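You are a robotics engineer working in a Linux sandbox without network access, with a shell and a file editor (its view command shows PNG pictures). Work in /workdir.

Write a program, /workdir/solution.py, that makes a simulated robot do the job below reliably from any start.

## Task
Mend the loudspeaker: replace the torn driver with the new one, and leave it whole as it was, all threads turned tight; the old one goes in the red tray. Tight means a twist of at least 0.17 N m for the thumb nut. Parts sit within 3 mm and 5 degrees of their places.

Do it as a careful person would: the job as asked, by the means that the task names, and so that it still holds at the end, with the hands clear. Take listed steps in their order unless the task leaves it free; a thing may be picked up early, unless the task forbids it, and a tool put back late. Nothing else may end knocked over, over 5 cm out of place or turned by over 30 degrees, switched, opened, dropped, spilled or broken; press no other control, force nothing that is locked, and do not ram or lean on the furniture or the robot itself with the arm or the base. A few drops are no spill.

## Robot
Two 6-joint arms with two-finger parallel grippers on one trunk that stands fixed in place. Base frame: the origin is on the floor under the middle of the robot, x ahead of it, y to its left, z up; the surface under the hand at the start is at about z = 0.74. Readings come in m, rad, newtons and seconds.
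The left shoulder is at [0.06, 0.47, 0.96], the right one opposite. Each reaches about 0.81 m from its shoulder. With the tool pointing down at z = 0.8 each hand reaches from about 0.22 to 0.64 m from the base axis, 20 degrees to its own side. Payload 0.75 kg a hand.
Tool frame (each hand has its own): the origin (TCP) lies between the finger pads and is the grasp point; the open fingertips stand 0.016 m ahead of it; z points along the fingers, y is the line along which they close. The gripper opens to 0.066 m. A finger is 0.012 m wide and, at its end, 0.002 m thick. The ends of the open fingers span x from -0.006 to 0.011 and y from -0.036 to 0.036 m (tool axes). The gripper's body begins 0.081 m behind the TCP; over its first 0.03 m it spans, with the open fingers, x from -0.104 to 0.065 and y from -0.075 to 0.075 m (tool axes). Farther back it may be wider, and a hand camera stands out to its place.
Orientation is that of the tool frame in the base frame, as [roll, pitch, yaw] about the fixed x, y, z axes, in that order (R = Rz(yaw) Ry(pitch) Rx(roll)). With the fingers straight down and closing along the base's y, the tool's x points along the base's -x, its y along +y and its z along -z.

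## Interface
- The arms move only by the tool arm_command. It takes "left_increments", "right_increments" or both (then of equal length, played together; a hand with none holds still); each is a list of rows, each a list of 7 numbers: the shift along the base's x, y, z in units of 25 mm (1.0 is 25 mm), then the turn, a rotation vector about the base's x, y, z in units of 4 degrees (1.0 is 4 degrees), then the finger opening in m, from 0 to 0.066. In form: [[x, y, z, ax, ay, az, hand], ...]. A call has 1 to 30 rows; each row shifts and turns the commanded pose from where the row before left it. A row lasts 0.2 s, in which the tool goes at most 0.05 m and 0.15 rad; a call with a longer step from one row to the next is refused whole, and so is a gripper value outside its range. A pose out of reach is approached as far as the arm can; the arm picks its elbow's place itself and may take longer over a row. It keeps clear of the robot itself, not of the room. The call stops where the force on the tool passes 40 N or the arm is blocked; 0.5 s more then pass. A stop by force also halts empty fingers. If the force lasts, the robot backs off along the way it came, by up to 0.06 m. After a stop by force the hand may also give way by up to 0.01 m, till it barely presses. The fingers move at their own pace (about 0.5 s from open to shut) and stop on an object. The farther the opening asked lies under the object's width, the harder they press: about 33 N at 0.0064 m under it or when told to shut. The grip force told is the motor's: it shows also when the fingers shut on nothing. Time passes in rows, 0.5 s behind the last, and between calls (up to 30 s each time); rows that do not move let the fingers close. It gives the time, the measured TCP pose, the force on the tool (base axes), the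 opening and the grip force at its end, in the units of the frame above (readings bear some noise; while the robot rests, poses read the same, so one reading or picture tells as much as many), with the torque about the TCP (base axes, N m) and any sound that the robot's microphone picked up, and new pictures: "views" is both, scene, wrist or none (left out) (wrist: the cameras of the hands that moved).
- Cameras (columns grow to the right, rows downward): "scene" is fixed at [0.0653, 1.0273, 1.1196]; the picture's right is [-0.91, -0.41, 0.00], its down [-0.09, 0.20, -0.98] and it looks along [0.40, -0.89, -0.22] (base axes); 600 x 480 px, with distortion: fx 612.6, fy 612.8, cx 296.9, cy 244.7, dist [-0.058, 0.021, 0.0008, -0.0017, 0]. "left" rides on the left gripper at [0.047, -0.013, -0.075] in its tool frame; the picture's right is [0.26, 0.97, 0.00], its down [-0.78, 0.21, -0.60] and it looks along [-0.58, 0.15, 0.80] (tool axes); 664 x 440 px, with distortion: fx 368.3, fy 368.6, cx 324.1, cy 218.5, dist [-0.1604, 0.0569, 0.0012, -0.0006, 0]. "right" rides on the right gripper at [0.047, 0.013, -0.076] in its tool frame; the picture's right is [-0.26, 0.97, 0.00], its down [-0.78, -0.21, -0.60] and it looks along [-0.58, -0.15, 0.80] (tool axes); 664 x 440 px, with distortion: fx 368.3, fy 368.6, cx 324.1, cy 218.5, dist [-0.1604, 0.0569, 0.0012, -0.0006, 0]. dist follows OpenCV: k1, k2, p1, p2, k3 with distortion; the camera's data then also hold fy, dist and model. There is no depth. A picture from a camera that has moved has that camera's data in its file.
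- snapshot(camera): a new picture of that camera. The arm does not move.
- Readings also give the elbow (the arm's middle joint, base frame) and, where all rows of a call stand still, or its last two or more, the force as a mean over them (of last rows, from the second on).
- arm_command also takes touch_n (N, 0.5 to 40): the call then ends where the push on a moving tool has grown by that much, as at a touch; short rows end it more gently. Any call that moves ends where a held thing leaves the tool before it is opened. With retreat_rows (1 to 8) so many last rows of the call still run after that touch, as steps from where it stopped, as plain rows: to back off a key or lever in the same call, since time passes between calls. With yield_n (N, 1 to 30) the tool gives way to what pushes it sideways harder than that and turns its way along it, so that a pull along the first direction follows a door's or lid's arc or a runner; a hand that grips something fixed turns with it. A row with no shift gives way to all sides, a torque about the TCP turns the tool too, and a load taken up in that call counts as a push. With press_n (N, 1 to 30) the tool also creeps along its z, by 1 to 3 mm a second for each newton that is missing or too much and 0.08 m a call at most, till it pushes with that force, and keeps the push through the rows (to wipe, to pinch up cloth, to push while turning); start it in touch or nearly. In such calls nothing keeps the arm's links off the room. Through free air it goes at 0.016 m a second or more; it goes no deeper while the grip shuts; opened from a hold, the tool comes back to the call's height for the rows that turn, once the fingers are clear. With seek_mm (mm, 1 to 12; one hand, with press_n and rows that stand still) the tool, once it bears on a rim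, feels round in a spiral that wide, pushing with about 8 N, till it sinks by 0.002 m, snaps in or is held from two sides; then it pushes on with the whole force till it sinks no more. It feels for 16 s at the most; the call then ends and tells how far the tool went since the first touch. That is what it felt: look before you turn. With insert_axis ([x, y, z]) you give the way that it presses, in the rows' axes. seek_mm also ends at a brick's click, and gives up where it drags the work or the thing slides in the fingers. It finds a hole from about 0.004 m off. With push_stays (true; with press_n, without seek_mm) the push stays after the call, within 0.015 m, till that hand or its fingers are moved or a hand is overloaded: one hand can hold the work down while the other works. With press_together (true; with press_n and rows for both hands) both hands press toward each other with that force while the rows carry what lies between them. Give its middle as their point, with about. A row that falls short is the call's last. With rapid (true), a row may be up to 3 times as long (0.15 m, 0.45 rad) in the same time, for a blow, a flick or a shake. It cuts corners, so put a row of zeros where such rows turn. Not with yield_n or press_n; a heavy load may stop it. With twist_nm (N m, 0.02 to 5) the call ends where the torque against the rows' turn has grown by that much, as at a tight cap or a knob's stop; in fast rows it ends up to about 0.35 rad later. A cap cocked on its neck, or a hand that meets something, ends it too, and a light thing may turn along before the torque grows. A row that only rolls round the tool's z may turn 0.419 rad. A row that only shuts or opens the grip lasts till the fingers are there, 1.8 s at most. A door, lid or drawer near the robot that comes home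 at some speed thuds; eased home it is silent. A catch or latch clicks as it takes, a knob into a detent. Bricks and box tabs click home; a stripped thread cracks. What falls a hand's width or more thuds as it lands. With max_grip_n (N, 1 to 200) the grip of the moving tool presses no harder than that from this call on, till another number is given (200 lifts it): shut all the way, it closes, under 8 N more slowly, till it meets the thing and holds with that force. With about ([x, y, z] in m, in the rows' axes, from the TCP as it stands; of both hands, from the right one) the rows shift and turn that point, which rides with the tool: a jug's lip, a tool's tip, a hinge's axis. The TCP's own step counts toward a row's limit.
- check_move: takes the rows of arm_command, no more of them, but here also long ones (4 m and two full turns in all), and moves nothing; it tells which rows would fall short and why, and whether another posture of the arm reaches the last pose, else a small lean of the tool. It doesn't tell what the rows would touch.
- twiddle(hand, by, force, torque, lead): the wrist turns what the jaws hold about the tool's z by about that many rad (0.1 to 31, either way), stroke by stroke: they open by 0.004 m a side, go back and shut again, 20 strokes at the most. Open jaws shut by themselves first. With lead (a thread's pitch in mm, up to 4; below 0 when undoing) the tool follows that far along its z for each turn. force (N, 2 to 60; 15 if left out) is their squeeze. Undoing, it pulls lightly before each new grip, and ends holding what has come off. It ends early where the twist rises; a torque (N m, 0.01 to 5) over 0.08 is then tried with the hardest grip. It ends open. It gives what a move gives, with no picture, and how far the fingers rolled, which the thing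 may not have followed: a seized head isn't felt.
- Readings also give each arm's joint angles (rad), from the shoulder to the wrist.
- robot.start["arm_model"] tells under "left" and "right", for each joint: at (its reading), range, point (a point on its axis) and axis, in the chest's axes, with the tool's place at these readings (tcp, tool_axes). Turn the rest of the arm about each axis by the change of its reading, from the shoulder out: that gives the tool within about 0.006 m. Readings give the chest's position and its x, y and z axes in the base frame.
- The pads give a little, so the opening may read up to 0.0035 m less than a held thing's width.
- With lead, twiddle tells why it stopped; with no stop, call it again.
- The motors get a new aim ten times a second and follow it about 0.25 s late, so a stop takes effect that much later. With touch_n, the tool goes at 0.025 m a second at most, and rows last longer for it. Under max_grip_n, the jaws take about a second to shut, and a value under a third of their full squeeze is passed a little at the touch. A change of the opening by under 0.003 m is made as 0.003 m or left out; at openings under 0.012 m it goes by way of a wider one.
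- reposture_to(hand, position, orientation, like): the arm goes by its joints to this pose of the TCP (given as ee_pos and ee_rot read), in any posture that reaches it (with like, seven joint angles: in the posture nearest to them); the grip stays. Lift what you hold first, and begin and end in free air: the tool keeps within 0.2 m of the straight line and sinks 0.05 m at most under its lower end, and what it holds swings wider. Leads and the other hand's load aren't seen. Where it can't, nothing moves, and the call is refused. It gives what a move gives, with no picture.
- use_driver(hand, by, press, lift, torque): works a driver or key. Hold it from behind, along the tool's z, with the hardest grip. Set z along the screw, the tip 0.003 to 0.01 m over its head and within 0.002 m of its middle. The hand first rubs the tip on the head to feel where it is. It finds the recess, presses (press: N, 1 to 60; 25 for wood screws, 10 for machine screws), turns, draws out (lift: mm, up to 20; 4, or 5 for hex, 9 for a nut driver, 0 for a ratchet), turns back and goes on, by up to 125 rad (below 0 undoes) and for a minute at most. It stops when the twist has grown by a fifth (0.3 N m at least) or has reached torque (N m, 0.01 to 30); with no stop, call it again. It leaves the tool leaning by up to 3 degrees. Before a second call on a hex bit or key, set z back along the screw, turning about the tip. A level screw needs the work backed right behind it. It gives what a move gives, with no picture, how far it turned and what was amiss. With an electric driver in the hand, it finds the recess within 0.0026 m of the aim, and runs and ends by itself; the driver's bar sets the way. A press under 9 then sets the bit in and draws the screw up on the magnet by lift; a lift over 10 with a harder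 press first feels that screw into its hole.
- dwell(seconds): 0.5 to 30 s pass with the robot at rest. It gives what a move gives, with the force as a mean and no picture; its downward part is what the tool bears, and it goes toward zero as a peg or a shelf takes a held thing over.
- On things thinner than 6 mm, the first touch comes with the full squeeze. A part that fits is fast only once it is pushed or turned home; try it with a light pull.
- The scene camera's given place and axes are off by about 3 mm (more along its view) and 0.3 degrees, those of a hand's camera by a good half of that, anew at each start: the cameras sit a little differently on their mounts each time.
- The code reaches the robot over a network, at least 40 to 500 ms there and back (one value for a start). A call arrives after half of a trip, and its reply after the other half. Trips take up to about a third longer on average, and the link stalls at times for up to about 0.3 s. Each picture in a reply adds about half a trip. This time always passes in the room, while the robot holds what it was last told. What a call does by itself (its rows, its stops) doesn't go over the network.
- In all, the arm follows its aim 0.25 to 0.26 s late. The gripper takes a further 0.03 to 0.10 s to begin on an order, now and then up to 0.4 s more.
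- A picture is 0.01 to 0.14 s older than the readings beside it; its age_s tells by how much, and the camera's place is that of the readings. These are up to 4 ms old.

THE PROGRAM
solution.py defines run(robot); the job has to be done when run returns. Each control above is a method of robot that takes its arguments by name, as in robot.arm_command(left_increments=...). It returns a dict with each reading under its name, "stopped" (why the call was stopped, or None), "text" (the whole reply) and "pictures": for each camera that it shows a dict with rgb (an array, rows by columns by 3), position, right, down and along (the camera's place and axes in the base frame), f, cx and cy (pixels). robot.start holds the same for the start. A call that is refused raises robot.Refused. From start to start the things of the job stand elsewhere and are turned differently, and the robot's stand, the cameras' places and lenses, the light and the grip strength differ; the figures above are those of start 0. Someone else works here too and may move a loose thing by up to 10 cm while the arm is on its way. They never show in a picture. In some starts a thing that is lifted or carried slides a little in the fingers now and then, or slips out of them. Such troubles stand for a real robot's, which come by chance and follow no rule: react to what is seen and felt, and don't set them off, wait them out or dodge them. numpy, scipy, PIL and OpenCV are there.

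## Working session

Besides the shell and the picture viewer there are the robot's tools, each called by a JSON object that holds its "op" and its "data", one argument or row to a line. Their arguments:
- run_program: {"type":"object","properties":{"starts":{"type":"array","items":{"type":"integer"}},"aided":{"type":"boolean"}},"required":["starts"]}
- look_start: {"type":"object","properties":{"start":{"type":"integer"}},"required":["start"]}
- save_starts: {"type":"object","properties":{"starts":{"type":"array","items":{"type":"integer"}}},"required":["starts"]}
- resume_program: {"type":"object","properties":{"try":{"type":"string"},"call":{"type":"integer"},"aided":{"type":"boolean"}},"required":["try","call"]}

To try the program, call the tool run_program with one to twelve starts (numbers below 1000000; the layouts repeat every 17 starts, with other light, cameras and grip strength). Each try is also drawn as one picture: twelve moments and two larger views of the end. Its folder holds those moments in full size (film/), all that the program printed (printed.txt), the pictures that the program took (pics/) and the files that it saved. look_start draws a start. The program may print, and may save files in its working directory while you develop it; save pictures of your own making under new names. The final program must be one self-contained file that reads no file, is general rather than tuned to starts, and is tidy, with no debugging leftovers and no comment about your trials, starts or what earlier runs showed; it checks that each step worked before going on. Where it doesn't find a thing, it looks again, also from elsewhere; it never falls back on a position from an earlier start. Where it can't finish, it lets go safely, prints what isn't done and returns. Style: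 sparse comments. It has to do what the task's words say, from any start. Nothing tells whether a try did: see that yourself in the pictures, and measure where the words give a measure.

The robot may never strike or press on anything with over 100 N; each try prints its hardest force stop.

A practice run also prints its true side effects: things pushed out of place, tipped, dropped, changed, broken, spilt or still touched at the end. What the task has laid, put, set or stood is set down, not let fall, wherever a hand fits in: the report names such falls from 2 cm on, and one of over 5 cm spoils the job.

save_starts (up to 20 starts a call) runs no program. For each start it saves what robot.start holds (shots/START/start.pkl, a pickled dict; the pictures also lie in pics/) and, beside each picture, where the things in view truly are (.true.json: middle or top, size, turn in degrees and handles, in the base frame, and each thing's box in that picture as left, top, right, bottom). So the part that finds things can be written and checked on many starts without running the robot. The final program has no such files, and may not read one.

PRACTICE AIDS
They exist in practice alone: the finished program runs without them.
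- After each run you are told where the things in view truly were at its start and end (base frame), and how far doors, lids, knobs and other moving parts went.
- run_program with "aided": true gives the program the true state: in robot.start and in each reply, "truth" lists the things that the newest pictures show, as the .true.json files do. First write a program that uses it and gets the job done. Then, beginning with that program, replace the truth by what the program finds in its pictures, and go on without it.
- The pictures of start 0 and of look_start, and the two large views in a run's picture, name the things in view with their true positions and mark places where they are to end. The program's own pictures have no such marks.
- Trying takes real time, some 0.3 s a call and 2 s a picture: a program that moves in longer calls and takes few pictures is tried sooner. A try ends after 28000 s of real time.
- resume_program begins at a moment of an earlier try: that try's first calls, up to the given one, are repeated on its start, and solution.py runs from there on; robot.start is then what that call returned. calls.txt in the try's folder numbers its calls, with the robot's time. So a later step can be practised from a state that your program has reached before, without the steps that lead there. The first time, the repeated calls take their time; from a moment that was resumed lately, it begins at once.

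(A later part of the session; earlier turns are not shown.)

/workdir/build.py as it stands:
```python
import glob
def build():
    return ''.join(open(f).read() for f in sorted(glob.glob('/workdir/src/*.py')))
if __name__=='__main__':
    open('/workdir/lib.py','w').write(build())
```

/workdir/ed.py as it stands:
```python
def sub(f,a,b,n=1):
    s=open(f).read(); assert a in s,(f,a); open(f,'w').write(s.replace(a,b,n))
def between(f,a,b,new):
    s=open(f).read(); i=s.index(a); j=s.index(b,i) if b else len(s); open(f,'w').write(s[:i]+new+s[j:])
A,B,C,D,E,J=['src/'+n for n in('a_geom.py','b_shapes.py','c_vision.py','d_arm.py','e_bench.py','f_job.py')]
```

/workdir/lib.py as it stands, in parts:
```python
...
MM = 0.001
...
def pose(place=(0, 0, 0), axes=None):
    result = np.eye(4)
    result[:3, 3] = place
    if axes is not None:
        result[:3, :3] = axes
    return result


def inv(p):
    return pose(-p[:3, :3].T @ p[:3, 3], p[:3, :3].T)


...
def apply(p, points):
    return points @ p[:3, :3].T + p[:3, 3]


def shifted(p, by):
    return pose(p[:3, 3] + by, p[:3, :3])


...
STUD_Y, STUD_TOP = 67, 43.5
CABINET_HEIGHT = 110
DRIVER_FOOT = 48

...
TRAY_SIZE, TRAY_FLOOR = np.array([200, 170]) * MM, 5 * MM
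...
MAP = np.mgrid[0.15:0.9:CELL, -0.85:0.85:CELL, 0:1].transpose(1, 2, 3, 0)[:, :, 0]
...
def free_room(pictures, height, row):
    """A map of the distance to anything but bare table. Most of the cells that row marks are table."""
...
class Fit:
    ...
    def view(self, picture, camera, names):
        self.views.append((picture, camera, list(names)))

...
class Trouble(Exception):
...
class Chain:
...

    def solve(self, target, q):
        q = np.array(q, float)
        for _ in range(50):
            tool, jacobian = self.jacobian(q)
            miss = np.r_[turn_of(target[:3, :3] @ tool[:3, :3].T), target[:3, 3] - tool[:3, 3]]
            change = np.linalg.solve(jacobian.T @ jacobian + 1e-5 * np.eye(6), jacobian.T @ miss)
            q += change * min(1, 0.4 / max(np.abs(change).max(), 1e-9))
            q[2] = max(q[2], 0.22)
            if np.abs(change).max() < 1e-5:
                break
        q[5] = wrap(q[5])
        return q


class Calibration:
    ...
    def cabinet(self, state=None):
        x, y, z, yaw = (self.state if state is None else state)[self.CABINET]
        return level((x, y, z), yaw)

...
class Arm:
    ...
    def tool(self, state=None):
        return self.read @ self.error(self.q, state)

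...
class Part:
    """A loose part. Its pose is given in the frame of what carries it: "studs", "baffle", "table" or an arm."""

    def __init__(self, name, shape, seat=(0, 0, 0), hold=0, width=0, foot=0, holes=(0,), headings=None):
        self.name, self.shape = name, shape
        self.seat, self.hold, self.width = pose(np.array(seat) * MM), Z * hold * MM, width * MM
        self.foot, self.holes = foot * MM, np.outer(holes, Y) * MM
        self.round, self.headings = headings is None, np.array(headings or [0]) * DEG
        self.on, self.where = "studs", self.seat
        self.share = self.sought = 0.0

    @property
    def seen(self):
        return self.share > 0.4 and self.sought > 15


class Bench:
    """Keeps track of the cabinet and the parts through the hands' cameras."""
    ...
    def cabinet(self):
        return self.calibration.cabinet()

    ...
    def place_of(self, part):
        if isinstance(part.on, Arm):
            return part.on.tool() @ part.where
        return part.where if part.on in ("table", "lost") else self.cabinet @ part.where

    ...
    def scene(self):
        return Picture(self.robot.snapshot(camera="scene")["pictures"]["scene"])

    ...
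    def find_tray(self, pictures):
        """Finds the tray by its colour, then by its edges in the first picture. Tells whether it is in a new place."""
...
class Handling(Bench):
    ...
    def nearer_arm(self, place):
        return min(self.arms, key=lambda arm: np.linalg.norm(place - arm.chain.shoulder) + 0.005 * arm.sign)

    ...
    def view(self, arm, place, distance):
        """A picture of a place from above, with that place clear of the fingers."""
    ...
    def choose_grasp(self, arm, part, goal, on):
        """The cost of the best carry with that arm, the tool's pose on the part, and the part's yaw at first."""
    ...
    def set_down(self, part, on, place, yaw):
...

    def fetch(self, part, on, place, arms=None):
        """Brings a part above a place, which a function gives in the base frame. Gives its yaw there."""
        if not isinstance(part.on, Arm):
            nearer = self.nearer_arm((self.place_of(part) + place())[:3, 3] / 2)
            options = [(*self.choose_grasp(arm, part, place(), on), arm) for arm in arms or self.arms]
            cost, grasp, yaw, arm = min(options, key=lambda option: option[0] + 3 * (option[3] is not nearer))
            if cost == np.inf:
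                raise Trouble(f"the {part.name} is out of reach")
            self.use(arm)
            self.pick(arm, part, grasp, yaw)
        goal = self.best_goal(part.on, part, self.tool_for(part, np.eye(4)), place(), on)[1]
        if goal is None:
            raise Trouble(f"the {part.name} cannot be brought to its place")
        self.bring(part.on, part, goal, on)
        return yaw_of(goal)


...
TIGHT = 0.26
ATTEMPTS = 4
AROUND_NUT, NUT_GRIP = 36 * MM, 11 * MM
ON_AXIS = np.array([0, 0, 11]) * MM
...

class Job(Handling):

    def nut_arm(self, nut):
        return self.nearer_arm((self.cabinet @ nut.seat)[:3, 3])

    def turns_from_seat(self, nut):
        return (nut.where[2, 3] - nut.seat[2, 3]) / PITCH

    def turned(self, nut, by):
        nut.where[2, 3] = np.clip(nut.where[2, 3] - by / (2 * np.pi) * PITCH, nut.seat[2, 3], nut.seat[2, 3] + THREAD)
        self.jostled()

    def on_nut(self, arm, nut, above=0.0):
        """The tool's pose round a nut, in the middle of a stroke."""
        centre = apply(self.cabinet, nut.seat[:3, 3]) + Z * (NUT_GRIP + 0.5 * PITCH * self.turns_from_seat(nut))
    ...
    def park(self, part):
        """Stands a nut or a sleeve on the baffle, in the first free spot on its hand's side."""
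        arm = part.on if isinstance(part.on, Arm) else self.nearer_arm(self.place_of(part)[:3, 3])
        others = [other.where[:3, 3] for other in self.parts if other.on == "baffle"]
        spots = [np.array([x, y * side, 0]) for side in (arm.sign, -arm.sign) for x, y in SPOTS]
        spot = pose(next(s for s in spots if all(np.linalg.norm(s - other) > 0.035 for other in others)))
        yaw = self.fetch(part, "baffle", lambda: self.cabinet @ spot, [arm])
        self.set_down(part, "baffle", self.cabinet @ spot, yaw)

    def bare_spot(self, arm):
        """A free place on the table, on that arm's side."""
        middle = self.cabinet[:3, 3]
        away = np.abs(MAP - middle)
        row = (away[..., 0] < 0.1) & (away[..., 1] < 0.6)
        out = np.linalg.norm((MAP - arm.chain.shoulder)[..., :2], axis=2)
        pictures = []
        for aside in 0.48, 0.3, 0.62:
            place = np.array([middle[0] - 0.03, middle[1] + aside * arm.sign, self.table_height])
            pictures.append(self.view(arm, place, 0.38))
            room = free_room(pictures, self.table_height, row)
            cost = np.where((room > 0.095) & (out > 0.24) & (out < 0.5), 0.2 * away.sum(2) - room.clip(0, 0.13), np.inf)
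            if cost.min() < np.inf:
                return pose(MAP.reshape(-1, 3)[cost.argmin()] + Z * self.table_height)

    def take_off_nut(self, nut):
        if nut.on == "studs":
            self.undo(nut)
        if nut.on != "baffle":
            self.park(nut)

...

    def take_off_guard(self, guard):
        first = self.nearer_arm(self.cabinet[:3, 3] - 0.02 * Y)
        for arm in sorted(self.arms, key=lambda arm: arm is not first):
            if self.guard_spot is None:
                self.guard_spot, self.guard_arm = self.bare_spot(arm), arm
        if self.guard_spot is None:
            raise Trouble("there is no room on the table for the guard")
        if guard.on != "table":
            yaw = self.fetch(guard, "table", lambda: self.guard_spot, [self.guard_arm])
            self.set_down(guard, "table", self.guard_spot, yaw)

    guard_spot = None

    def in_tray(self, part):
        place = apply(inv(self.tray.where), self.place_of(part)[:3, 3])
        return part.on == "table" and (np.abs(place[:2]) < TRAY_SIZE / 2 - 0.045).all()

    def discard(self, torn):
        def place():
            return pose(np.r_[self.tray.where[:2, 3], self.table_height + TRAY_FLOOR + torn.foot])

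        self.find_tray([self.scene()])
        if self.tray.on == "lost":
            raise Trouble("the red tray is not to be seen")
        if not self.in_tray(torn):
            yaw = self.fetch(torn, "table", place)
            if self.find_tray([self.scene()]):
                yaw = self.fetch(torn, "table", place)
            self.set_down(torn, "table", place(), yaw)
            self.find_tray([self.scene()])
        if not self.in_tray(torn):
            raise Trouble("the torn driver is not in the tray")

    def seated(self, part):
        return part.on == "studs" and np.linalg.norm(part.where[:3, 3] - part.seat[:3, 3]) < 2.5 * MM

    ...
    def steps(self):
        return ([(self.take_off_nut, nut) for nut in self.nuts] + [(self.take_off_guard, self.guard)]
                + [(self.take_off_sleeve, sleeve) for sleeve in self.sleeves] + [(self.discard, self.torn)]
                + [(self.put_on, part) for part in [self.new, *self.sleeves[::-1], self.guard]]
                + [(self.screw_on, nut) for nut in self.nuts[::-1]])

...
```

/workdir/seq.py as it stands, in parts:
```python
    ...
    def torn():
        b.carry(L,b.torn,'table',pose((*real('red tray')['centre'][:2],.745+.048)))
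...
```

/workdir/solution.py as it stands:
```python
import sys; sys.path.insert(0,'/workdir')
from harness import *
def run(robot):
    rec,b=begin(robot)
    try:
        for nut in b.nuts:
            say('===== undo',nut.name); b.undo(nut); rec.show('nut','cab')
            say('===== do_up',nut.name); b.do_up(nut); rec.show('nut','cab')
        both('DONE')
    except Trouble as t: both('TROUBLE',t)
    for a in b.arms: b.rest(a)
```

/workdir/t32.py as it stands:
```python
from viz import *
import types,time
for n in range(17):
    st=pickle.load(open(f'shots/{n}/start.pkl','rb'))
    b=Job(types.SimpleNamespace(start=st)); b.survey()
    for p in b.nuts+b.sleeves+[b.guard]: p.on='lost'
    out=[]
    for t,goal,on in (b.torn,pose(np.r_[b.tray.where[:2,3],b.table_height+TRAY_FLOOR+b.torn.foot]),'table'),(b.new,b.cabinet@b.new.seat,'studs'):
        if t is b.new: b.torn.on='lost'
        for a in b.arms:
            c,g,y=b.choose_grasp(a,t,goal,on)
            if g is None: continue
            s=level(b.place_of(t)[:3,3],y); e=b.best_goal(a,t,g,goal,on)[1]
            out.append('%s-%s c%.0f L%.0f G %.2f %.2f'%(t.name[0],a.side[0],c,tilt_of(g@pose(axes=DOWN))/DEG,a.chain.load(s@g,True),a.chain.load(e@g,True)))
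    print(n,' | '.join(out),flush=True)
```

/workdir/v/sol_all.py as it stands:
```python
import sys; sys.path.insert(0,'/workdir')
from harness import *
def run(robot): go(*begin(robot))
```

View /tmp/m.png

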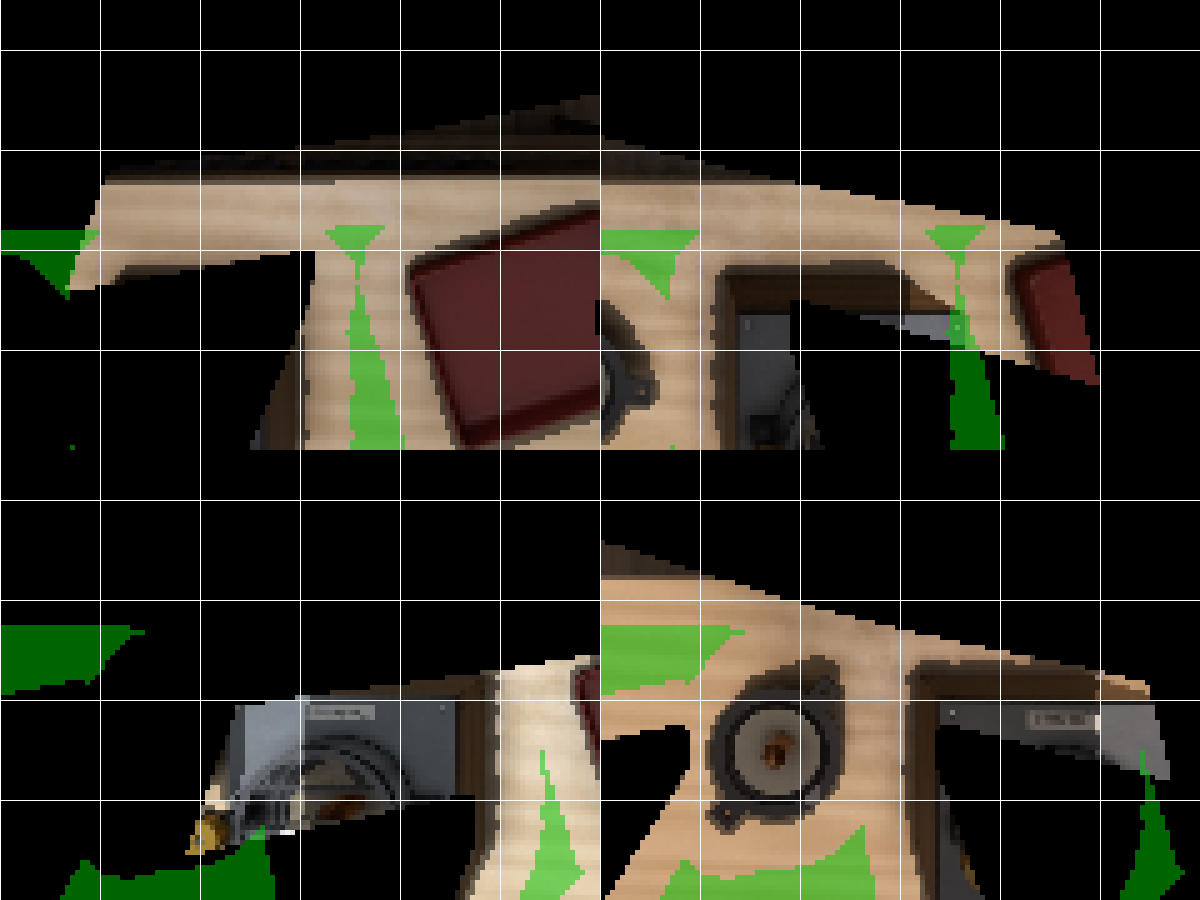

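```bash
cd /workdir && for p in "13 1" "3 2" "6 1"; do set -- $p; f=runs/034_start$1/log.txt; n=$(grep -an "PRINT.*held thing left" $f | head -1 | cut -d: -f1); head -$n $f | grep -a "=====" | tail -1; sed -n "$((n-7)),$((n+16))p" $f | grep -av "miss\|seek\|corr" | sed 's/ T\[.*\] w/ w/; s/jump.*|/|/; s/  */ /g' | cut -c1-150; done
```

```text
===== 10 screw_on right nut
 #321 t608 arm_ r n1 d[-0.4 -0.5 -4. ] r0 -> [361.2 -63.1 870.3] F[-1.1 -2.3 0.3] w37.3 g0
 #322 t610 arm_ r n1 d[ 3.3 0.3 -2. ] r0 -> [361.8 -62.3 868.1] F[-0.9 -1.6 0. ] w37.3 g0
 sink True [ 0.3 -0.4 -1.1]
 #323 t611 arm_ r n2 d[0. 0. 0.] r0 -> [362.8 -62.6 867.5] F[-0.4 -0.4 4.3] w23.4 g33
 #324 t613 arm_ r n5 d[ 0.3 1. 75.6] r2 -> [362.5 -62.8 926.1] F[ 1. 0.1 -1.3] w0.0 g24 stopped in row 5 (right hand): the held thing left the tool; t
PRINT Trying again, as the right arm fell short: stopped in row 5 (right hand): the held thing left the tool; the commanded pose is now the measured o
 #325 t614 arm_ r n2 d[0. 0. 0.] r0 -> [362.8 -62.7 926.3] F[0.6 0.7 0.4] w37.0 g0
 look #326 r 1.4s cab 0.68/246 | 0.01 0.09 0.50] ls:0.49/16 rs:0.40/5 gg:0.79/813 nd:0.79/437
 #327 t616 repo r n1 d[0 0 0] r0 -> [362.7 -63.3 929.4] F[-2.6 -2.8 -0.6] w37.0 g0
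 #328 t618 arm_ r n3 d[-17.7 -15.4 10. ] r7 -> [346.6 -77.6 932.7] F[1.4 4.9 0.3] w66.0 g0
 look #329 r 1.6s cab 0.64/331 | 0.50 0.87 0.02] ln:0.78/51 ls:0.58/15 rs:0.61/22 gg:0.79/1025 nd:0.81/444
RECOVER right nut baffle [ 0.07 -0.09 -0.01 | 368.63 -65.83 849.76]
 TRUTH thumb nut [0.359, 0.069, 0.857] 34.0 0
 TRUTH thumb nut [0.366, -0.068, 0.857] 46.0 0
 TRUTH loudspeaker cabinet [0.41, 0.001, 0.816] -90.0 0
===== 9 put_on guard
 #385 t720 arm_ r n1 d[ 2.6 -0.7 -3.8] r1 -> [ 434.3 -524.1 767. ] F[ 0. -0.8 0.5] w42.8 g0
 #386 t722 arm_ r n1 d[-1. 0.2 -2. ] r0 -> [ 432.8 -523.9 764.1] F[0. 0.4 0.9] w42.8 g0
 sink True [ 0.1 -1. 0.1]
 #387 t723 arm_ r n2 d[0. 0. 0.] r0 -> [ 432.6 -524.4 763.6] F[-0.1 -0.1 1.7] w31.0 g33
 #388 t726 arm_ r n11 d[ 2.7 -0.9 180.5] r2 -> [ 431.1 -523.6 931.9] F[-0.1 -0.2 -3.2] w0.0 g26 heard: thud stopped in row 11 (right hand): the held t
PRINT Trying again, as the right arm fell short: stopped in row 11 (right hand): the held thing left the tool; the commanded pose is now the measured 
 #389 t728 arm_ r n2 d[0. 0. 0.] r0 -> [ 431.1 -523.6 931.9] F[ 1.4 -0. 0.4] w43.0 g0
 look #390 r 1.7s cab 0.00/0 | -0.00 0.00 0.00] 
 #391 t730 repo r n1 d[0 0 0] r0 -> [ 430.2 -522.8 932.5] F[-0.7 -0.2 -1.9] w43.0 g0
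 #392 t732 arm_ r n4 d[-65.7 25.4 1.5] r12 -> [ 370.2 -497.2 939.8] F[ 3.1 -1.2 0. ] w66.0 g0
 look #393 r 1.5s cab 0.00/0 | -0.00 -0.00 0.00] 
RECOVER guard table [ 0.00 0.13 -0.46 | 424.91 -528.04 740.31]
 TRUTH speaker guard [0.43, -0.523, 0.749] -90.0 0
--- grasp guard right cost 17 lean 8 rel -0 heading -0 gap 20.0 slack 263 load 0.57 0.0s
 #394 t736 arm_ r n4 d[ 67.2 -27.7 -7.4] r12 -> [ 430.7 -522.2 931.3] F[-2.2 1. 0.1] w46.9 g0
 look #395 r 1.9s cab 0.00/0 | 0.00 0.00 0.00] gg:0.76/487
===== 6 put_on new driver
 #207 t384 arm_ r n5 d[ 2.5 2.7 -27. ] r1 -> [ 438.4 -332.1 806.9] F[0.2 0.8 1.5] w32.4 g0
 #208 t385 arm_ r n1 d[-1.9 -0.5 -5. ] r1 -> [ 436.9 -332.5 802.6] F[0.1 0.3 1.3] w32.4 g0
 #209 t386 arm_ r n1 d[-0.8 -0.2 -2. ] r0 -> [ 435.6 -333.3 799.9] F[-1. -0.3 0.9] w32.4 g0
 sink True [ 0.7 0.4 -0.7]
 #210 t387 arm_ r n2 d[0. 0. 0.] r0 -> [ 435.4 -333.3 799.7] F[-0.6 -0.6 2.5] w20.4 g32
 #211 t389 arm_ r n11 d[ 4.6 -4.4 183.7] r2 -> [ 439. -335.4 913.8] F[ 2.2 0.3 -1.3] w0.0 g23 stopped in row 7 (right hand): the held thing left the t
PRINT Trying again, as the right arm fell short: stopped in row 7 (right hand): the held thing left the tool; the commanded pose is now the measured o
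 #212 t391 arm_ r n2 d[0. 0. 0.] r0 -> [ 439.1 -335.7 913.9] F[ 0.5 -0.4 0.1] w32.1 g0
 #213 t392 arm_ r n3 d[ 2.9 -0.9 22.9] r2 -> [ 438.7 -336. 929.2] F[ 0.5 0.2 -1.1] w32.1 g0
 look #214 r 1.3s cab 0.65/77 | -0.15 -0.76 -0.45] 
 #215 t393 repo r n1 d[0 0 0] r0 -> [ 439.6 -336.1 931.4] F[ 0.9 -0.6 -1.2] w32.1 g0
 #216 t395 arm_ r n7 d[-64.2 -5.9 8.5] r36 -> [ 376.6 -343.1 943.1] F[ 0.1 -0.4 -1.6] w66.0 g0
 look #217 r 2.0s cab 0.71/25 | 0.00 -0.00 -0.00] 
RECOVER new driver table [-0.24 -0.11 167.39 | 428.25 -311.59 787.45]
 TRUTH new driver [0.42, -0.316, 0.774] 77.0 0
 TRUTH torn driver [0.444, 0.255, 0.779] -61.0 0
 TRUTH loudspeaker cabinet [0.461, -0.05, 0.816] -90.0 0
```

```bash
cd /workdir && python3 - <<'E'
from ed import *
sub(J,'''    def fetch(self, part, on, place, arms=None):
        """Brings a part above a place, which a function gives in the base frame. Gives its yaw there."""
        if not isinstance(part.on, Arm):
            nearer = self.nearer_arm((self.place_of(part) + place())[:3, 3] / 2)
            options = [(*self.choose_grasp(arm, part, place(), on), arm) for arm in arms or self.arms]
            cost, grasp, yaw, arm = min(options, key=lambda option: option[0] + 3 * (option[3] is not nearer))
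''','''    def best_carry(self, part, goal, on, arms=None):
        nearer = self.nearer_arm((self.place_of(part) + goal)[:3, 3] / 2)
        options = [(*self.choose_grasp(arm, part, goal, on), arm) for arm in arms or self.arms]
        return min(options, key=lambda option: option[0] + 3 * (option[3] is not nearer))

    def fetch(self, part, on, place, arms=None):
        """Brings a part above a place, which a function gives in the base frame. Gives its yaw there."""
        if not part.held:
            cost, grasp, yaw, arm = self.best_carry(part, place(), on, arms)
''')
sub(E,'''    @property
    def seen(self):''','''    @property
    def held(self):
        return isinstance(self.on, Arm)

    @property
    def seen(self):''')
sub(E,"        if isinstance(part.on, Arm):\n            return part.on.tool()","        if part.held:\n            return part.on.tool()")
sub(J,"part.on if isinstance(part.on, Arm) else","part.on if part.held else")
between(J,"    def bare_spot(","    def take_off_nut(",'''    def stand_on_table(self, part, spot, arms=None):
        self.set_down(part, "table", spot, self.fetch(part, "table", lambda: spot, arms))

    def bare_spot(self, arm, places, cost):
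        """Views places on the table till a spot shows at which the cost, a function of the free room, is finite."""
        away = np.abs(MAP - self.cabinet[:3, 3])
        row = (away[..., 0] < 0.1) & (away[..., 1] < 0.6)
        pictures = []
        for x, y in places:
            pictures.append(self.view(arm, np.array([x, y, self.table_height]), 0.38))
            costs = cost(free_room(pictures, self.table_height, row))
            if costs.min() < np.inf:
                return pose(MAP.reshape(-1, 3)[costs.argmin()] + Z * self.table_height)

    def spot_aside(self, arm):
        middle, out = self.cabinet[:3, 3], arm.chain.distances(MAP)
        near = np.where((out > 0.24) & (out < 0.5), 0.2 * np.abs(MAP - middle).sum(2), np.inf)
        places = [(middle[0] - 0.03, middle[1] + aside * arm.sign) for aside in (0.48, 0.3, 0.62)]
        return self.bare_spot(arm, places, lambda room: np.where(room > 0.095, near - room.clip(0, 0.13), np.inf))

    def spot_between(self, arm):
        far = np.maximum(*(each.chain.distances(MAP) for each in self.arms))
        beside = np.linalg.norm((np.abs(apply(inv(self.cabinet), MAP)[..., :2]) - CABINET_HALF).clip(0), axis=2)
        cost = np.where((far < 0.65) & (beside > 0.08), far - 0.5 * beside, np.inf)
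        places = [(self.cabinet[0, 3] - 0.1, y * arm.sign) for y in (0.05, -0.05, 0.15)]
        return self.bare_spot(arm, places, lambda room: np.where(room > 0.04, cost - 0.5 * room, np.inf))

''')
sub(D,'''    def solve(self, target, q):''','''    def distances(self, places):
        return np.linalg.norm((places - self.shoulder)[..., :2], axis=-1)

    def solve(self, target, q):''')
sub(B,"CABINET_HEIGHT = 110\n","CABINET_HEIGHT, CABINET_HALF = 110, 85 * MM\n")
between(J,"    def take_off_guard(","    def in_tray(",'''    def take_off_guard(self, guard):
        first = self.nearer_arm(self.cabinet[:3, 3] - 0.02 * Y)
        for arm in sorted(self.arms, key=lambda arm: arm is not first):
            if self.guard_spot is None:
                self.guard_spot = self.spot_aside(arm)
        if self.guard_spot is None:
            raise Trouble("there is no room on the table for the guard")
        if guard.on != "table":
            self.stand_on_table(guard, self.guard_spot, [self.nearer_arm(self.guard_spot[:3, 3])])

    def tray_place(self):
        return pose(np.r_[self.tray.where[:2, 3], self.table_height + TRAY_FLOOR + self.torn.foot])

    def hand_over(self, torn):
        """Where no arm can bear the torn driver all the way, one stands it on the table for the other."""
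        self.find_tray([self.scene()])
        if self.tray.on == "lost":
            raise Trouble("the red tray is not to be seen")
        if torn.held or self.best_carry(torn, self.tray_place(), "table")[0] > HARD_CARRY:
            if self.middle_spot is None:
                self.middle_spot = self.spot_between(self.nearer_arm(self.tray.where[:3, 3]))
            if self.middle_spot is not None:
                self.stand_on_table(torn, shifted(self.middle_spot, Z * torn.foot))

''')
between(J,"    def discard(","    def seated(",'''    def discard(self, torn):
        if not self.in_tray(torn):
            yaw = self.fetch(torn, "table", self.tray_place)
            if self.find_tray([self.scene()]):
                yaw = self.fetch(torn, "table", self.tray_place)
            self.set_down(torn, "table", self.tray_place(), yaw)
            self.find_tray([self.scene()])
        if not self.in_tray(torn):
            raise Trouble("the torn driver is not in the tray")

''')
sub(J,'''class Job(Handling):

''','''class Job(Handling):

    def __init__(self, robot):
        super().__init__(robot)
        self.guard_spot = self.middle_spot = None

''')
sub(J,"ATTEMPTS = 4\n","ATTEMPTS = 5\nHARD_CARRY = 100\n")
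sub(J,'''for sleeve in self.sleeves] + [(self.discard, self.torn)]
''','''for sleeve in self.sleeves]
                + [(self.hand_over, self.torn), (self.discard, self.torn)]
''')
E
python3 build.py; cp v/sol_all.py solution.py; python3 t32.py 2>&1 | head -3
```

```text
0 t-l c34 L32 G 1.00 0.61 | n-r c48 L38 G 0.58 1.01
1 t-l c80 L44 G 1.08 0.66 | n-r c43 L18 G 0.74 1.04
2 t-l c34 L30 G 1.00 0.56 | n-r c52 L18 G 0.74 1.06
```

{"op": "run_program", "data": {
  "starts": [1,3,6,8,11,14,15,16,2,5,7,12],
  "aided": true
}}

```text
start 1: the program ran to its end; ended at 972 s after 575 calls; force stops 0; side effects: none; picture: runs/038_start1/film.png
truly, at the start (base frame, m): new driver middle [0.432, -0.281, 0.774], turned -102.0 degrees; spacer sleeve middle [0.46, 0.017, 0.865], turned -90.0 degrees; spacer sleeve middle [0.46, -0.117, 0.865], turned -90.0 degrees; speaker guard middle [0.46, -0.05, 0.885], turned -90.0 degrees; thumb nut middle [0.46, 0.017, 0.888], turned -90.0 degrees; thumb nut middle [0.46, -0.117, 0.888], turned -90.0 degrees; torn driver middle [0.46, -0.05, 0.836], turned -90.0 degrees; red tray top [0.409, 0.248, 0.745], turned -99.0 degrees; loudspeaker cabinet middle [0.46, -0.05, 0.816], turned -90.0 degrees; red tray middle [0.409, 0.248, 0.754], turned -99.0 degrees
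truly, at the end (base frame, m): new driver middle [0.467, -0.051, 0.836], turned -90.0 degrees; spacer sleeve middle [0.467, 0.016, 0.865], turned -70.0 degrees; spacer sleeve middle [0.468, -0.118, 0.865], turned -88.0 degrees; speaker guard middle [0.468, -0.051, 0.885], turned -90.0 degrees; thumb nut middle [0.467, 0.016, 0.888], turned -134.0 degrees; thumb nut middle [0.468, -0.118, 0.888], turned 56.0 degrees; torn driver middle [0.411, 0.256, 0.779], turned -45.0 degrees; red tray middle [0.409, 0.247, 0.754], turned -99.0 degrees
DONE

start 3: the program ran to its end; ended at 1249 s after 560 calls; force stops 0; side effects: none; picture: runs/038_start3/film.png
truly, at the start (base frame, m): new driver middle [0.486, -0.301, 0.774], turned 96.0 degrees; spacer sleeve middle [0.46, 0.017, 0.865], turned -90.0 degrees; spacer sleeve middle [0.46, -0.117, 0.865], turned -90.0 degrees; speaker guard middle [0.46, -0.05, 0.885], turned -90.0 degrees; thumb nut middle [0.46, 0.017, 0.888], turned -90.0 degrees; thumb nut middle [0.46, -0.117, 0.888], turned -90.0 degrees; torn driver middle [0.46, -0.05, 0.836], turned -90.0 degrees; red tray top [0.399, 0.231, 0.745], turned -94.0 degrees; loudspeaker cabinet middle [0.46, -0.05, 0.816], turned -90.0 degrees; red tray middle [0.399, 0.231, 0.754], turned -94.0 degrees
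truly, at the end (base frame, m): new driver middle [0.466, -0.048, 0.836], turned 91.0 degrees; spacer sleeve middle [0.466, 0.019, 0.865], turned -72.0 degrees; spacer sleeve middle [0.467, -0.116, 0.865], turned -89.0 degrees; speaker guard middle [0.467, -0.049, 0.885], turned -89.0 degrees; thumb nut middle [0.466, 0.019, 0.888], turned -144.0 degrees; thumb nut middle [0.467, -0.115, 0.888], turned -76.0 degrees; torn driver middle [0.391, 0.237, 0.779], turned -119.0 degrees; red tray middle [0.399, 0.231, 0.754], turned -94.0 degrees
DONE

start 6: the program ran to its end; ended at 1244 s after 750 calls; force stops 0; side effects: none; picture: runs/038_start6/film.png
truly, at the start (base frame, m): new driver middle [0.438, -0.335, 0.774], turned 97.0 degrees; spacer sleeve middle [0.46, 0.017, 0.865], turned -90.0 degrees; spacer sleeve middle [0.46, -0.117, 0.865], turned -90.0 degrees; speaker guard middle [0.46, -0.05, 0.885], turned -90.0 degrees; thumb nut middle [0.46, 0.017, 0.888], turned -90.0 degrees; thumb nut middle [0.46, -0.117, 0.888], turned -90.0 degrees; torn driver middle [0.46, -0.05, 0.836], turned -90.0 degrees; red tray top [0.444, 0.258, 0.745], turned -105.0 degrees; loudspeaker cabinet middle [0.46, -0.05, 0.816], turned -90.0 degrees; red tray middle [0.444, 0.258, 0.754], turned -105.0 degrees
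truly, at the end (base frame, m): new driver middle [0.484, -0.042, 0.836], turned 84.0 degrees; spacer sleeve middle [0.49, 0.025, 0.865], turned -94.0 degrees; speaker guard middle [0.484, -0.042, 0.885], turned -96.0 degrees; thumb nut middle [0.49, 0.025, 0.888], turned -87.0 degrees; thumb nut middle [0.476, -0.108, 0.888], turned -36.0 degrees; torn driver middle [0.442, 0.253, 0.779], turned -121.0 degrees; red tray middle [0.444, 0.257, 0.754], turned -105.0 degrees
Trying again, as the right arm fell short: stopped in row 5 (right hand): the held thing left the tool; the commanded pose is now the measured one
Trying again, as the fingers would not settle round the left nut
Trying again, as the fingers would not settle round the left nut
Trying again, as the fingers would not settle round the left nut
Trying again, as the fingers would not settle round the left nut
DONE

start 8: the program ran to its end; ended at 1279 s after 673 calls; force stops 0; side effects: none; picture: runs/038_start8/film.png
truly, at the start (base frame, m): new driver middle [0.511, -0.33, 0.774], turned -94.0 degrees; spacer sleeve middle [0.51, -0.033, 0.865], turned -90.0 degrees; spacer sleeve middle [0.51, -0.167, 0.865], turned -90.0 degrees; speaker guard middle [0.51, -0.1, 0.885], turned -90.0 degrees; thumb nut middle [0.51, -0.033, 0.888], turned -90.0 degrees; thumb nut middle [0.51, -0.167, 0.888], turned -90.0 degrees; torn driver middle [0.51, -0.1, 0.836], turned -90.0 degrees; red tray top [0.471, 0.215, 0.745], turned -73.0 degrees; loudspeaker cabinet middle [0.51, -0.1, 0.816], turned -90.0 degrees; red tray middle [0.471, 0.215, 0.754], turned -73.0 degrees
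truly, at the end (base frame, m): new driver middle [0.52, -0.086, 0.836], turned -94.0 degrees; spacer sleeve middle [0.524, -0.02, 0.865], turned -94.0 degrees; spacer sleeve middle [0.516, -0.154, 0.865], turned -87.0 degrees; speaker guard middle [0.52, -0.087, 0.885], turned -93.0 degrees; thumb nut middle [0.525, -0.02, 0.888], turned 77.0 degrees; thumb nut middle [0.516, -0.154, 0.888], turned 111.0 degrees; torn driver middle [0.471, 0.225, 0.779], turned -74.0 degrees; red tray top [0.471, 0.215, 0.745], turned -73.0 degrees; red tray middle [0.471, 0.215, 0.754], turned -73.0 degrees
truly, parts that move: beech bench leaf turns from 0 (shut) to 90 (open) degrees: -0 at the start, -0 to -0 on the way, -0 at the end
DONE

start 11: the program ran to its end; ended at 866 s after 510 calls; force stops 0; side effects: none; picture: runs/038_start11/film.png
truly, at the start (base frame, m): new driver middle [0.4, -0.275, 0.774], turned -121.0 degrees; spacer sleeve middle [0.41, 0.017, 0.865], turned -90.0 degrees; spacer sleeve middle [0.41, -0.117, 0.865], turned -90.0 degrees; speaker guard middle [0.41, -0.05, 0.885], turned -90.0 degrees; thumb nut middle [0.41, 0.017, 0.888], turned -90.0 degrees; thumb nut middle [0.41, -0.117, 0.888], turned -90.0 degrees; torn driver middle [0.41, -0.05, 0.836], turned -90.0 degrees; red tray top [0.353, 0.231, 0.745], turned -84.0 degrees; loudspeaker cabinet middle [0.41, -0.05, 0.816], turned -90.0 degrees; red tray middle [0.353, 0.231, 0.754], turned -84.0 degrees
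truly, at the end (base frame, m): new driver middle [0.417, -0.05, 0.836], turned -93.0 degrees; spacer sleeve middle [0.42, 0.017, 0.865], turned -93.0 degrees; spacer sleeve middle [0.412, -0.117, 0.865], turned -93.0 degrees; speaker guard middle [0.416, -0.051, 0.885], turned -93.0 degrees; thumb nut middle [0.42, 0.017, 0.888], turned 93.0 degrees; thumb nut middle [0.412, -0.117, 0.888], turned -34.0 degrees; torn driver middle [0.353, 0.231, 0.779], turned -75.0 degrees; red tray top [0.354, 0.231, 0.745], turned -84.0 degrees; red tray middle [0.354, 0.231, 0.754], turned -84.0 degrees; loudspeaker leaflet middle [0.638, 0.355, 0.873], turned -100.0 degrees; loudspeaker cabinet middle [0.416, -0.05, 0.816], turned -93.0 degrees
DONE

start 14: the program ran to its end; ended at 1137 s after 638 calls; force stops 0; side effects: none; picture: runs/038_start14/film.png
truly, at the start (base frame, m): new driver middle [0.414, -0.267, 0.774], turned -119.0 degrees; spacer sleeve middle [0.46, 0.017, 0.865], turned -90.0 degrees; spacer sleeve middle [0.46, -0.117, 0.865], turned -90.0 degrees; speaker guard middle [0.46, -0.05, 0.885], turned -90.0 degrees; thumb nut middle [0.46, 0.017, 0.888], turned -90.0 degrees; thumb nut middle [0.46, -0.117, 0.888], turned -90.0 degrees; torn driver middle [0.46, -0.05, 0.836], turned -90.0 degrees; red tray top [0.415, 0.228, 0.745], turned -99.0 degrees; red tray middle [0.415, 0.228, 0.754], turned -99.0 degrees; loudspeaker cabinet middle [0.46, -0.05, 0.816], turned -90.0 degrees; preamp valve middle [0.348, 0.145, 0.608], turned -102.0 degrees; preamp valve middle [0.348, 0.065, 0.608], turned -82.0 degrees; preamp valve middle [0.348, 0.225, 0.608], turned -81.0 degrees
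truly, at the end (base frame, m): new driver middle [0.469, -0.045, 0.836], turned -87.0 degrees; spacer sleeve middle [0.465, 0.021, 0.865], turned -87.0 degrees; spacer sleeve middle [0.472, -0.113, 0.865], turned -87.0 degrees; speaker guard middle [0.469, -0.046, 0.885], turned -87.0 degrees; thumb nut middle [0.464, 0.021, 0.888], turned 119.0 degrees; thumb nut middle [0.471, -0.112, 0.888], turned -158.0 degrees; torn driver middle [0.415, 0.231, 0.779], turned -120.0 degrees; red tray middle [0.416, 0.228, 0.754], turned -99.0 degrees; loudspeaker leaflet middle [0.676, 0.368, 0.873], turned -90.0 degrees
Trying again, as the fingers would not settle round the right nut
Trying again, as the fingers would not settle round the left nut
DONE

start 15: the program ran to its end; ended at 1205 s after 636 calls; force stops 0; side effects: none; picture: runs/038_start15/film.png
truly, at the start (base frame, m): new driver middle [0.425, -0.195, 0.774], turned -17.0 degrees; spacer sleeve middle [0.46, 0.117, 0.865], turned -90.0 degrees; spacer sleeve middle [0.46, -0.017, 0.865], turned -90.0 degrees; speaker guard middle [0.46, 0.05, 0.885], turned -90.0 degrees; thumb nut middle [0.46, 0.117, 0.888], turned -90.0 degrees; thumb nut middle [0.46, -0.017, 0.888], turned -90.0 degrees; torn driver middle [0.46, 0.05, 0.836], turned -90.0 degrees; red tray top [0.409, 0.359, 0.745], turned -76.0 degrees; loudspeaker cabinet middle [0.46, 0.05, 0.816], turned -90.0 degrees; red tray middle [0.409, 0.359, 0.754], turned -76.0 degrees; preamp valve middle [0.348, 0.245, 0.608], turned -102.0 degrees; preamp valve middle [0.348, 0.165, 0.608], turned -82.0 degrees; preamp valve middle [0.348, 0.325, 0.608], turned -81.0 degrees; fuse cap middle [0.348, -0.05, 0.587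], turned -90.0 degrees; lamp jewel middle [0.348, -0.13, 0.585], turned -90.0 degrees; loudspeaker leaflet middle [0.675, 0.468, 0.873], turned -96.0 degrees
truly, at the end (base frame, m): new driver middle [0.471, 0.044, 0.836], turned -88.0 degrees; spacer sleeve middle [0.469, 0.111, 0.865], turned -88.0 degrees; spacer sleeve middle [0.474, -0.023, 0.865], turned -66.0 degrees; speaker guard middle [0.471, 0.045, 0.885], turned -88.0 degrees; thumb nut middle [0.468, 0.111, 0.888], turned -46.0 degrees; thumb nut middle [0.473, -0.023, 0.888], turned -151.0 degrees; torn driver middle [0.41, 0.358, 0.779], turned -120.0 degrees; red tray top [0.409, 0.359, 0.745], turned -76.0 degrees; red tray middle [0.409, 0.359, 0.754], turned -76.0 degrees; preamp valve middle [0.348, 0.325, 0.608], turned -81.0 degrees; preamp valve middle [0.348, 0.245, 0.608], turned -102.0 degrees
Trying again, as the new driver is not where it should be
Trying again, as the right sleeve is not where it should be
Trying again, as the left nut is not where it should be
DONE

start 16: the program ran to its end; ended at 955 s after 579 calls; force stops 0; side effects: none; picture: runs/038_start16/film.png
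truly, at the start (base frame, m): new driver middle [0.436, -0.113, 0.774], turned -38.0 degrees; spacer sleeve middle [0.46, 0.167, 0.865], turned -90.0 degrees; spacer sleeve middle [0.46, 0.033, 0.865], turned -90.0 degrees; speaker guard middle [0.46, 0.1, 0.885], turned -90.0 degrees; thumb nut middle [0.46, 0.167, 0.888], turned -90.0 degrees; thumb nut middle [0.46, 0.033, 0.888], turned -90.0 degrees; torn driver middle [0.46, 0.1, 0.836], turned -90.0 degrees; red tray top [0.422, 0.39, 0.745], turned -72.0 degrees; loudspeaker cabinet middle [0.46, 0.1, 0.816], turned -90.0 degrees; red tray middle [0.422, 0.39, 0.754], turned -72.0 degrees
truly, at the end (base frame, m): new driver middle [0.474, 0.093, 0.836], turned -88.0 degrees; spacer sleeve middle [0.474, 0.162, 0.865], turned -86.0 degrees; spacer sleeve middle [0.476, 0.028, 0.865], turned -118.0 degrees; speaker guard middle [0.475, 0.095, 0.885], turned -89.0 degrees; thumb nut middle [0.473, 0.161, 0.888], turned 70.0 degrees; thumb nut middle [0.477, 0.027, 0.888], turned -145.0 degrees; torn driver middle [0.422, 0.392, 0.779], turned -89.0 degrees; red tray middle [0.422, 0.39, 0.754], turned -72.0 degrees; loudspeaker cabinet middle [0.475, 0.094, 0.816], turned -88.0 degrees
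truly, parts that move: beech bench leaf turns from 0 (shut) to 90 (open) degrees: -0 at the start, -0 to -0 on the way, -0 at the end
Trying again, as the left nut is not where it should be
Trying again, as the fingers would not settle round the left nut
DONE

start 2: the program ran to its end; ended at 1132 s after 564 calls; force stops 0; side effects: none; picture: runs/038_start2/film.png
truly, at the start (base frame, m): new driver middle [0.422, -0.264, 0.774], turned 80.0 degrees; spacer sleeve middle [0.41, 0.067, 0.865], turned -90.0 degrees; spacer sleeve middle [0.41, -0.067, 0.865], turned -90.0 degrees; speaker guard middle [0.41, 0.0, 0.885], turned -90.0 degrees; thumb nut middle [0.41, 0.067, 0.888], turned -90.0 degrees; thumb nut middle [0.41, -0.067, 0.888], turned -90.0 degrees; torn driver middle [0.41, 0.0, 0.836], turned -90.0 degrees; red tray top [0.361, 0.297, 0.745], turned -100.0 degrees; loudspeaker cabinet middle [0.41, 0.0, 0.816], turned -90.0 degrees; red tray middle [0.361, 0.297, 0.754], turned -100.0 degrees
truly, at the end (base frame, m): new driver middle [0.415, -0.001, 0.836], turned 84.0 degrees; spacer sleeve middle [0.423, 0.065, 0.865], turned -99.0 degrees; spacer sleeve middle [0.408, -0.068, 0.865], turned -96.0 degrees; speaker guard middle [0.416, -0.001, 0.885], turned -96.0 degrees; thumb nut middle [0.423, 0.065, 0.888], turned 126.0 degrees; thumb nut middle [0.408, -0.068, 0.888], turned 176.0 degrees; torn driver middle [0.357, 0.301, 0.779], turned -46.0 degrees; red tray top [0.361, 0.296, 0.745], turned -100.0 degrees; red tray middle [0.361, 0.296, 0.754], turned -100.0 degrees; loudspeaker leaflet middle [0.646, 0.396, 0.873], turned -89.0 degrees
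Trying again, as the fingers would not settle round the right nut
DONE

start 5: the program ran to its end; ended at 1614 s after 835 calls; force stops 0; side effects: none; picture: runs/038_start5/film.png
truly, at the start (base frame, m): new driver middle [0.397, -0.36, 0.774], turned -41.0 degrees; spacer sleeve middle [0.41, 0.017, 0.865], turned -90.0 degrees; spacer sleeve middle [0.41, -0.117, 0.865], turned -90.0 degrees; speaker guard middle [0.41, -0.05, 0.885], turned -90.0 degrees; thumb nut middle [0.41, 0.017, 0.888], turned -90.0 degrees; thumb nut middle [0.41, -0.117, 0.888], turned -90.0 degrees; torn driver middle [0.41, -0.05, 0.836], turned -90.0 degrees; red tray top [0.376, 0.216, 0.745], turned -79.0 degrees; loudspeaker cabinet middle [0.41, -0.05, 0.816], turned -90.0 degrees; red tray middle [0.376, 0.216, 0.754], turned -79.0 degrees; loudspeaker leaflet middle [0.636, 0.334, 0.873], turned -83.0 degrees
truly, at the end (base frame, m): new driver middle [0.434, -0.041, 0.836], turned -80.0 degrees; spacer sleeve middle [0.421, 0.025, 0.865], turned -62.0 degrees; spacer sleeve middle [0.445, -0.107, 0.865], turned -71.0 degrees; speaker guard middle [0.434, -0.041, 0.885], turned -80.0 degrees; thumb nut middle [0.421, 0.025, 0.888], turned -82.0 degrees; thumb nut middle [0.445, -0.107, 0.888], turned 51.0 degrees; torn driver middle [0.382, 0.23, 0.779], turned -120.0 degrees; red tray middle [0.377, 0.216, 0.754], turned -79.0 degrees; loudspeaker leaflet middle [0.636, 0.334, 0.873], turned -83.0 degrees
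Trying again, as the fingers would not settle round the right nut
Trying again, as the fingers would not settle round the right nut
Trying again, as the fingers would not settle round the right nut
DONE

start 7: the program ran to its end; ended at 1135 s after 600 calls; force stops 0; side effects: none; picture: runs/038_start7/film.png
truly, at the start (base frame, m): new driver middle [0.403, -0.27, 0.774], turned 21.0 degrees; spacer sleeve middle [0.41, 0.067, 0.865], turned -90.0 degrees; spacer sleeve middle [0.41, -0.067, 0.865], turned -90.0 degrees; speaker guard middle [0.41, 0.0, 0.885], turned -90.0 degrees; thumb nut middle [0.41, 0.067, 0.888], turned -90.0 degrees; thumb nut middle [0.41, -0.067, 0.888], turned -90.0 degrees; torn driver middle [0.41, 0.0, 0.836], turned -90.0 degrees; red tray top [0.366, 0.314, 0.745], turned -104.0 degrees; loudspeaker cabinet middle [0.41, 0.0, 0.816], turned -90.0 degrees; red tray middle [0.366, 0.314, 0.754], turned -104.0 degrees
truly, at the end (base frame, m): new driver middle [0.427, 0.003, 0.836], turned 86.0 degrees; spacer sleeve middle [0.431, 0.07, 0.865], turned -94.0 degrees; spacer sleeve middle [0.422, -0.064, 0.865], turned -102.0 degrees; speaker guard middle [0.427, 0.003, 0.885], turned -93.0 degrees; thumb nut middle [0.431, 0.071, 0.888], turned 51.0 degrees; thumb nut middle [0.422, -0.063, 0.888], turned -176.0 degrees; torn driver middle [0.36, 0.307, 0.779], turned -46.0 degrees; red tray middle [0.368, 0.313, 0.754], turned -104.0 degrees; loudspeaker leaflet middle [0.659, 0.431, 0.873], turned -96.0 degrees
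Trying again, as the fingers would not settle round the left nut
DONE

start 12: the program ran to its end; ended at 1023 s after 570 calls; force stops 0; side effects: none; picture: runs/038_start12/film.png
truly, at the start (base frame, m): new driver middle [0.389, -0.266, 0.774], turned -72.0 degrees; spacer sleeve middle [0.41, 0.067, 0.865], turned -90.0 degrees; spacer sleeve middle [0.41, -0.067, 0.865], turned -90.0 degrees; speaker guard middle [0.41, 0.0, 0.885], turned -90.0 degrees; thumb nut middle [0.41, 0.067, 0.888], turned -90.0 degrees; thumb nut middle [0.41, -0.067, 0.888], turned -90.0 degrees; torn driver middle [0.41, 0.0, 0.836], turned -90.0 degrees; red tray top [0.389, 0.311, 0.745], turned -110.0 degrees; loudspeaker cabinet middle [0.41, 0.0, 0.816], turned -90.0 degrees; red tray middle [0.389, 0.311, 0.754], turned -110.0 degrees
truly, at the end (base frame, m): new driver middle [0.421, 0.005, 0.836], turned -93.0 degrees; spacer sleeve middle [0.424, 0.072, 0.865], turned -118.0 degrees; speaker guard middle [0.421, 0.004, 0.885], turned -92.0 degrees; thumb nut middle [0.424, 0.071, 0.888], turned 110.0 degrees; torn driver middle [0.389, 0.301, 0.779], turned -45.0 degrees; red tray top [0.389, 0.311, 0.745], turned -110.0 degrees; red tray middle [0.389, 0.311, 0.754], turned -110.0 degrees; loudspeaker leaflet middle [0.648, 0.446, 0.873], turned -85.0 degrees; amplifier chassis middle [0.37, 0.505, 0.624], turned -90.0 degrees
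Trying again, as the fingers would not settle round the right nut
DONE
```

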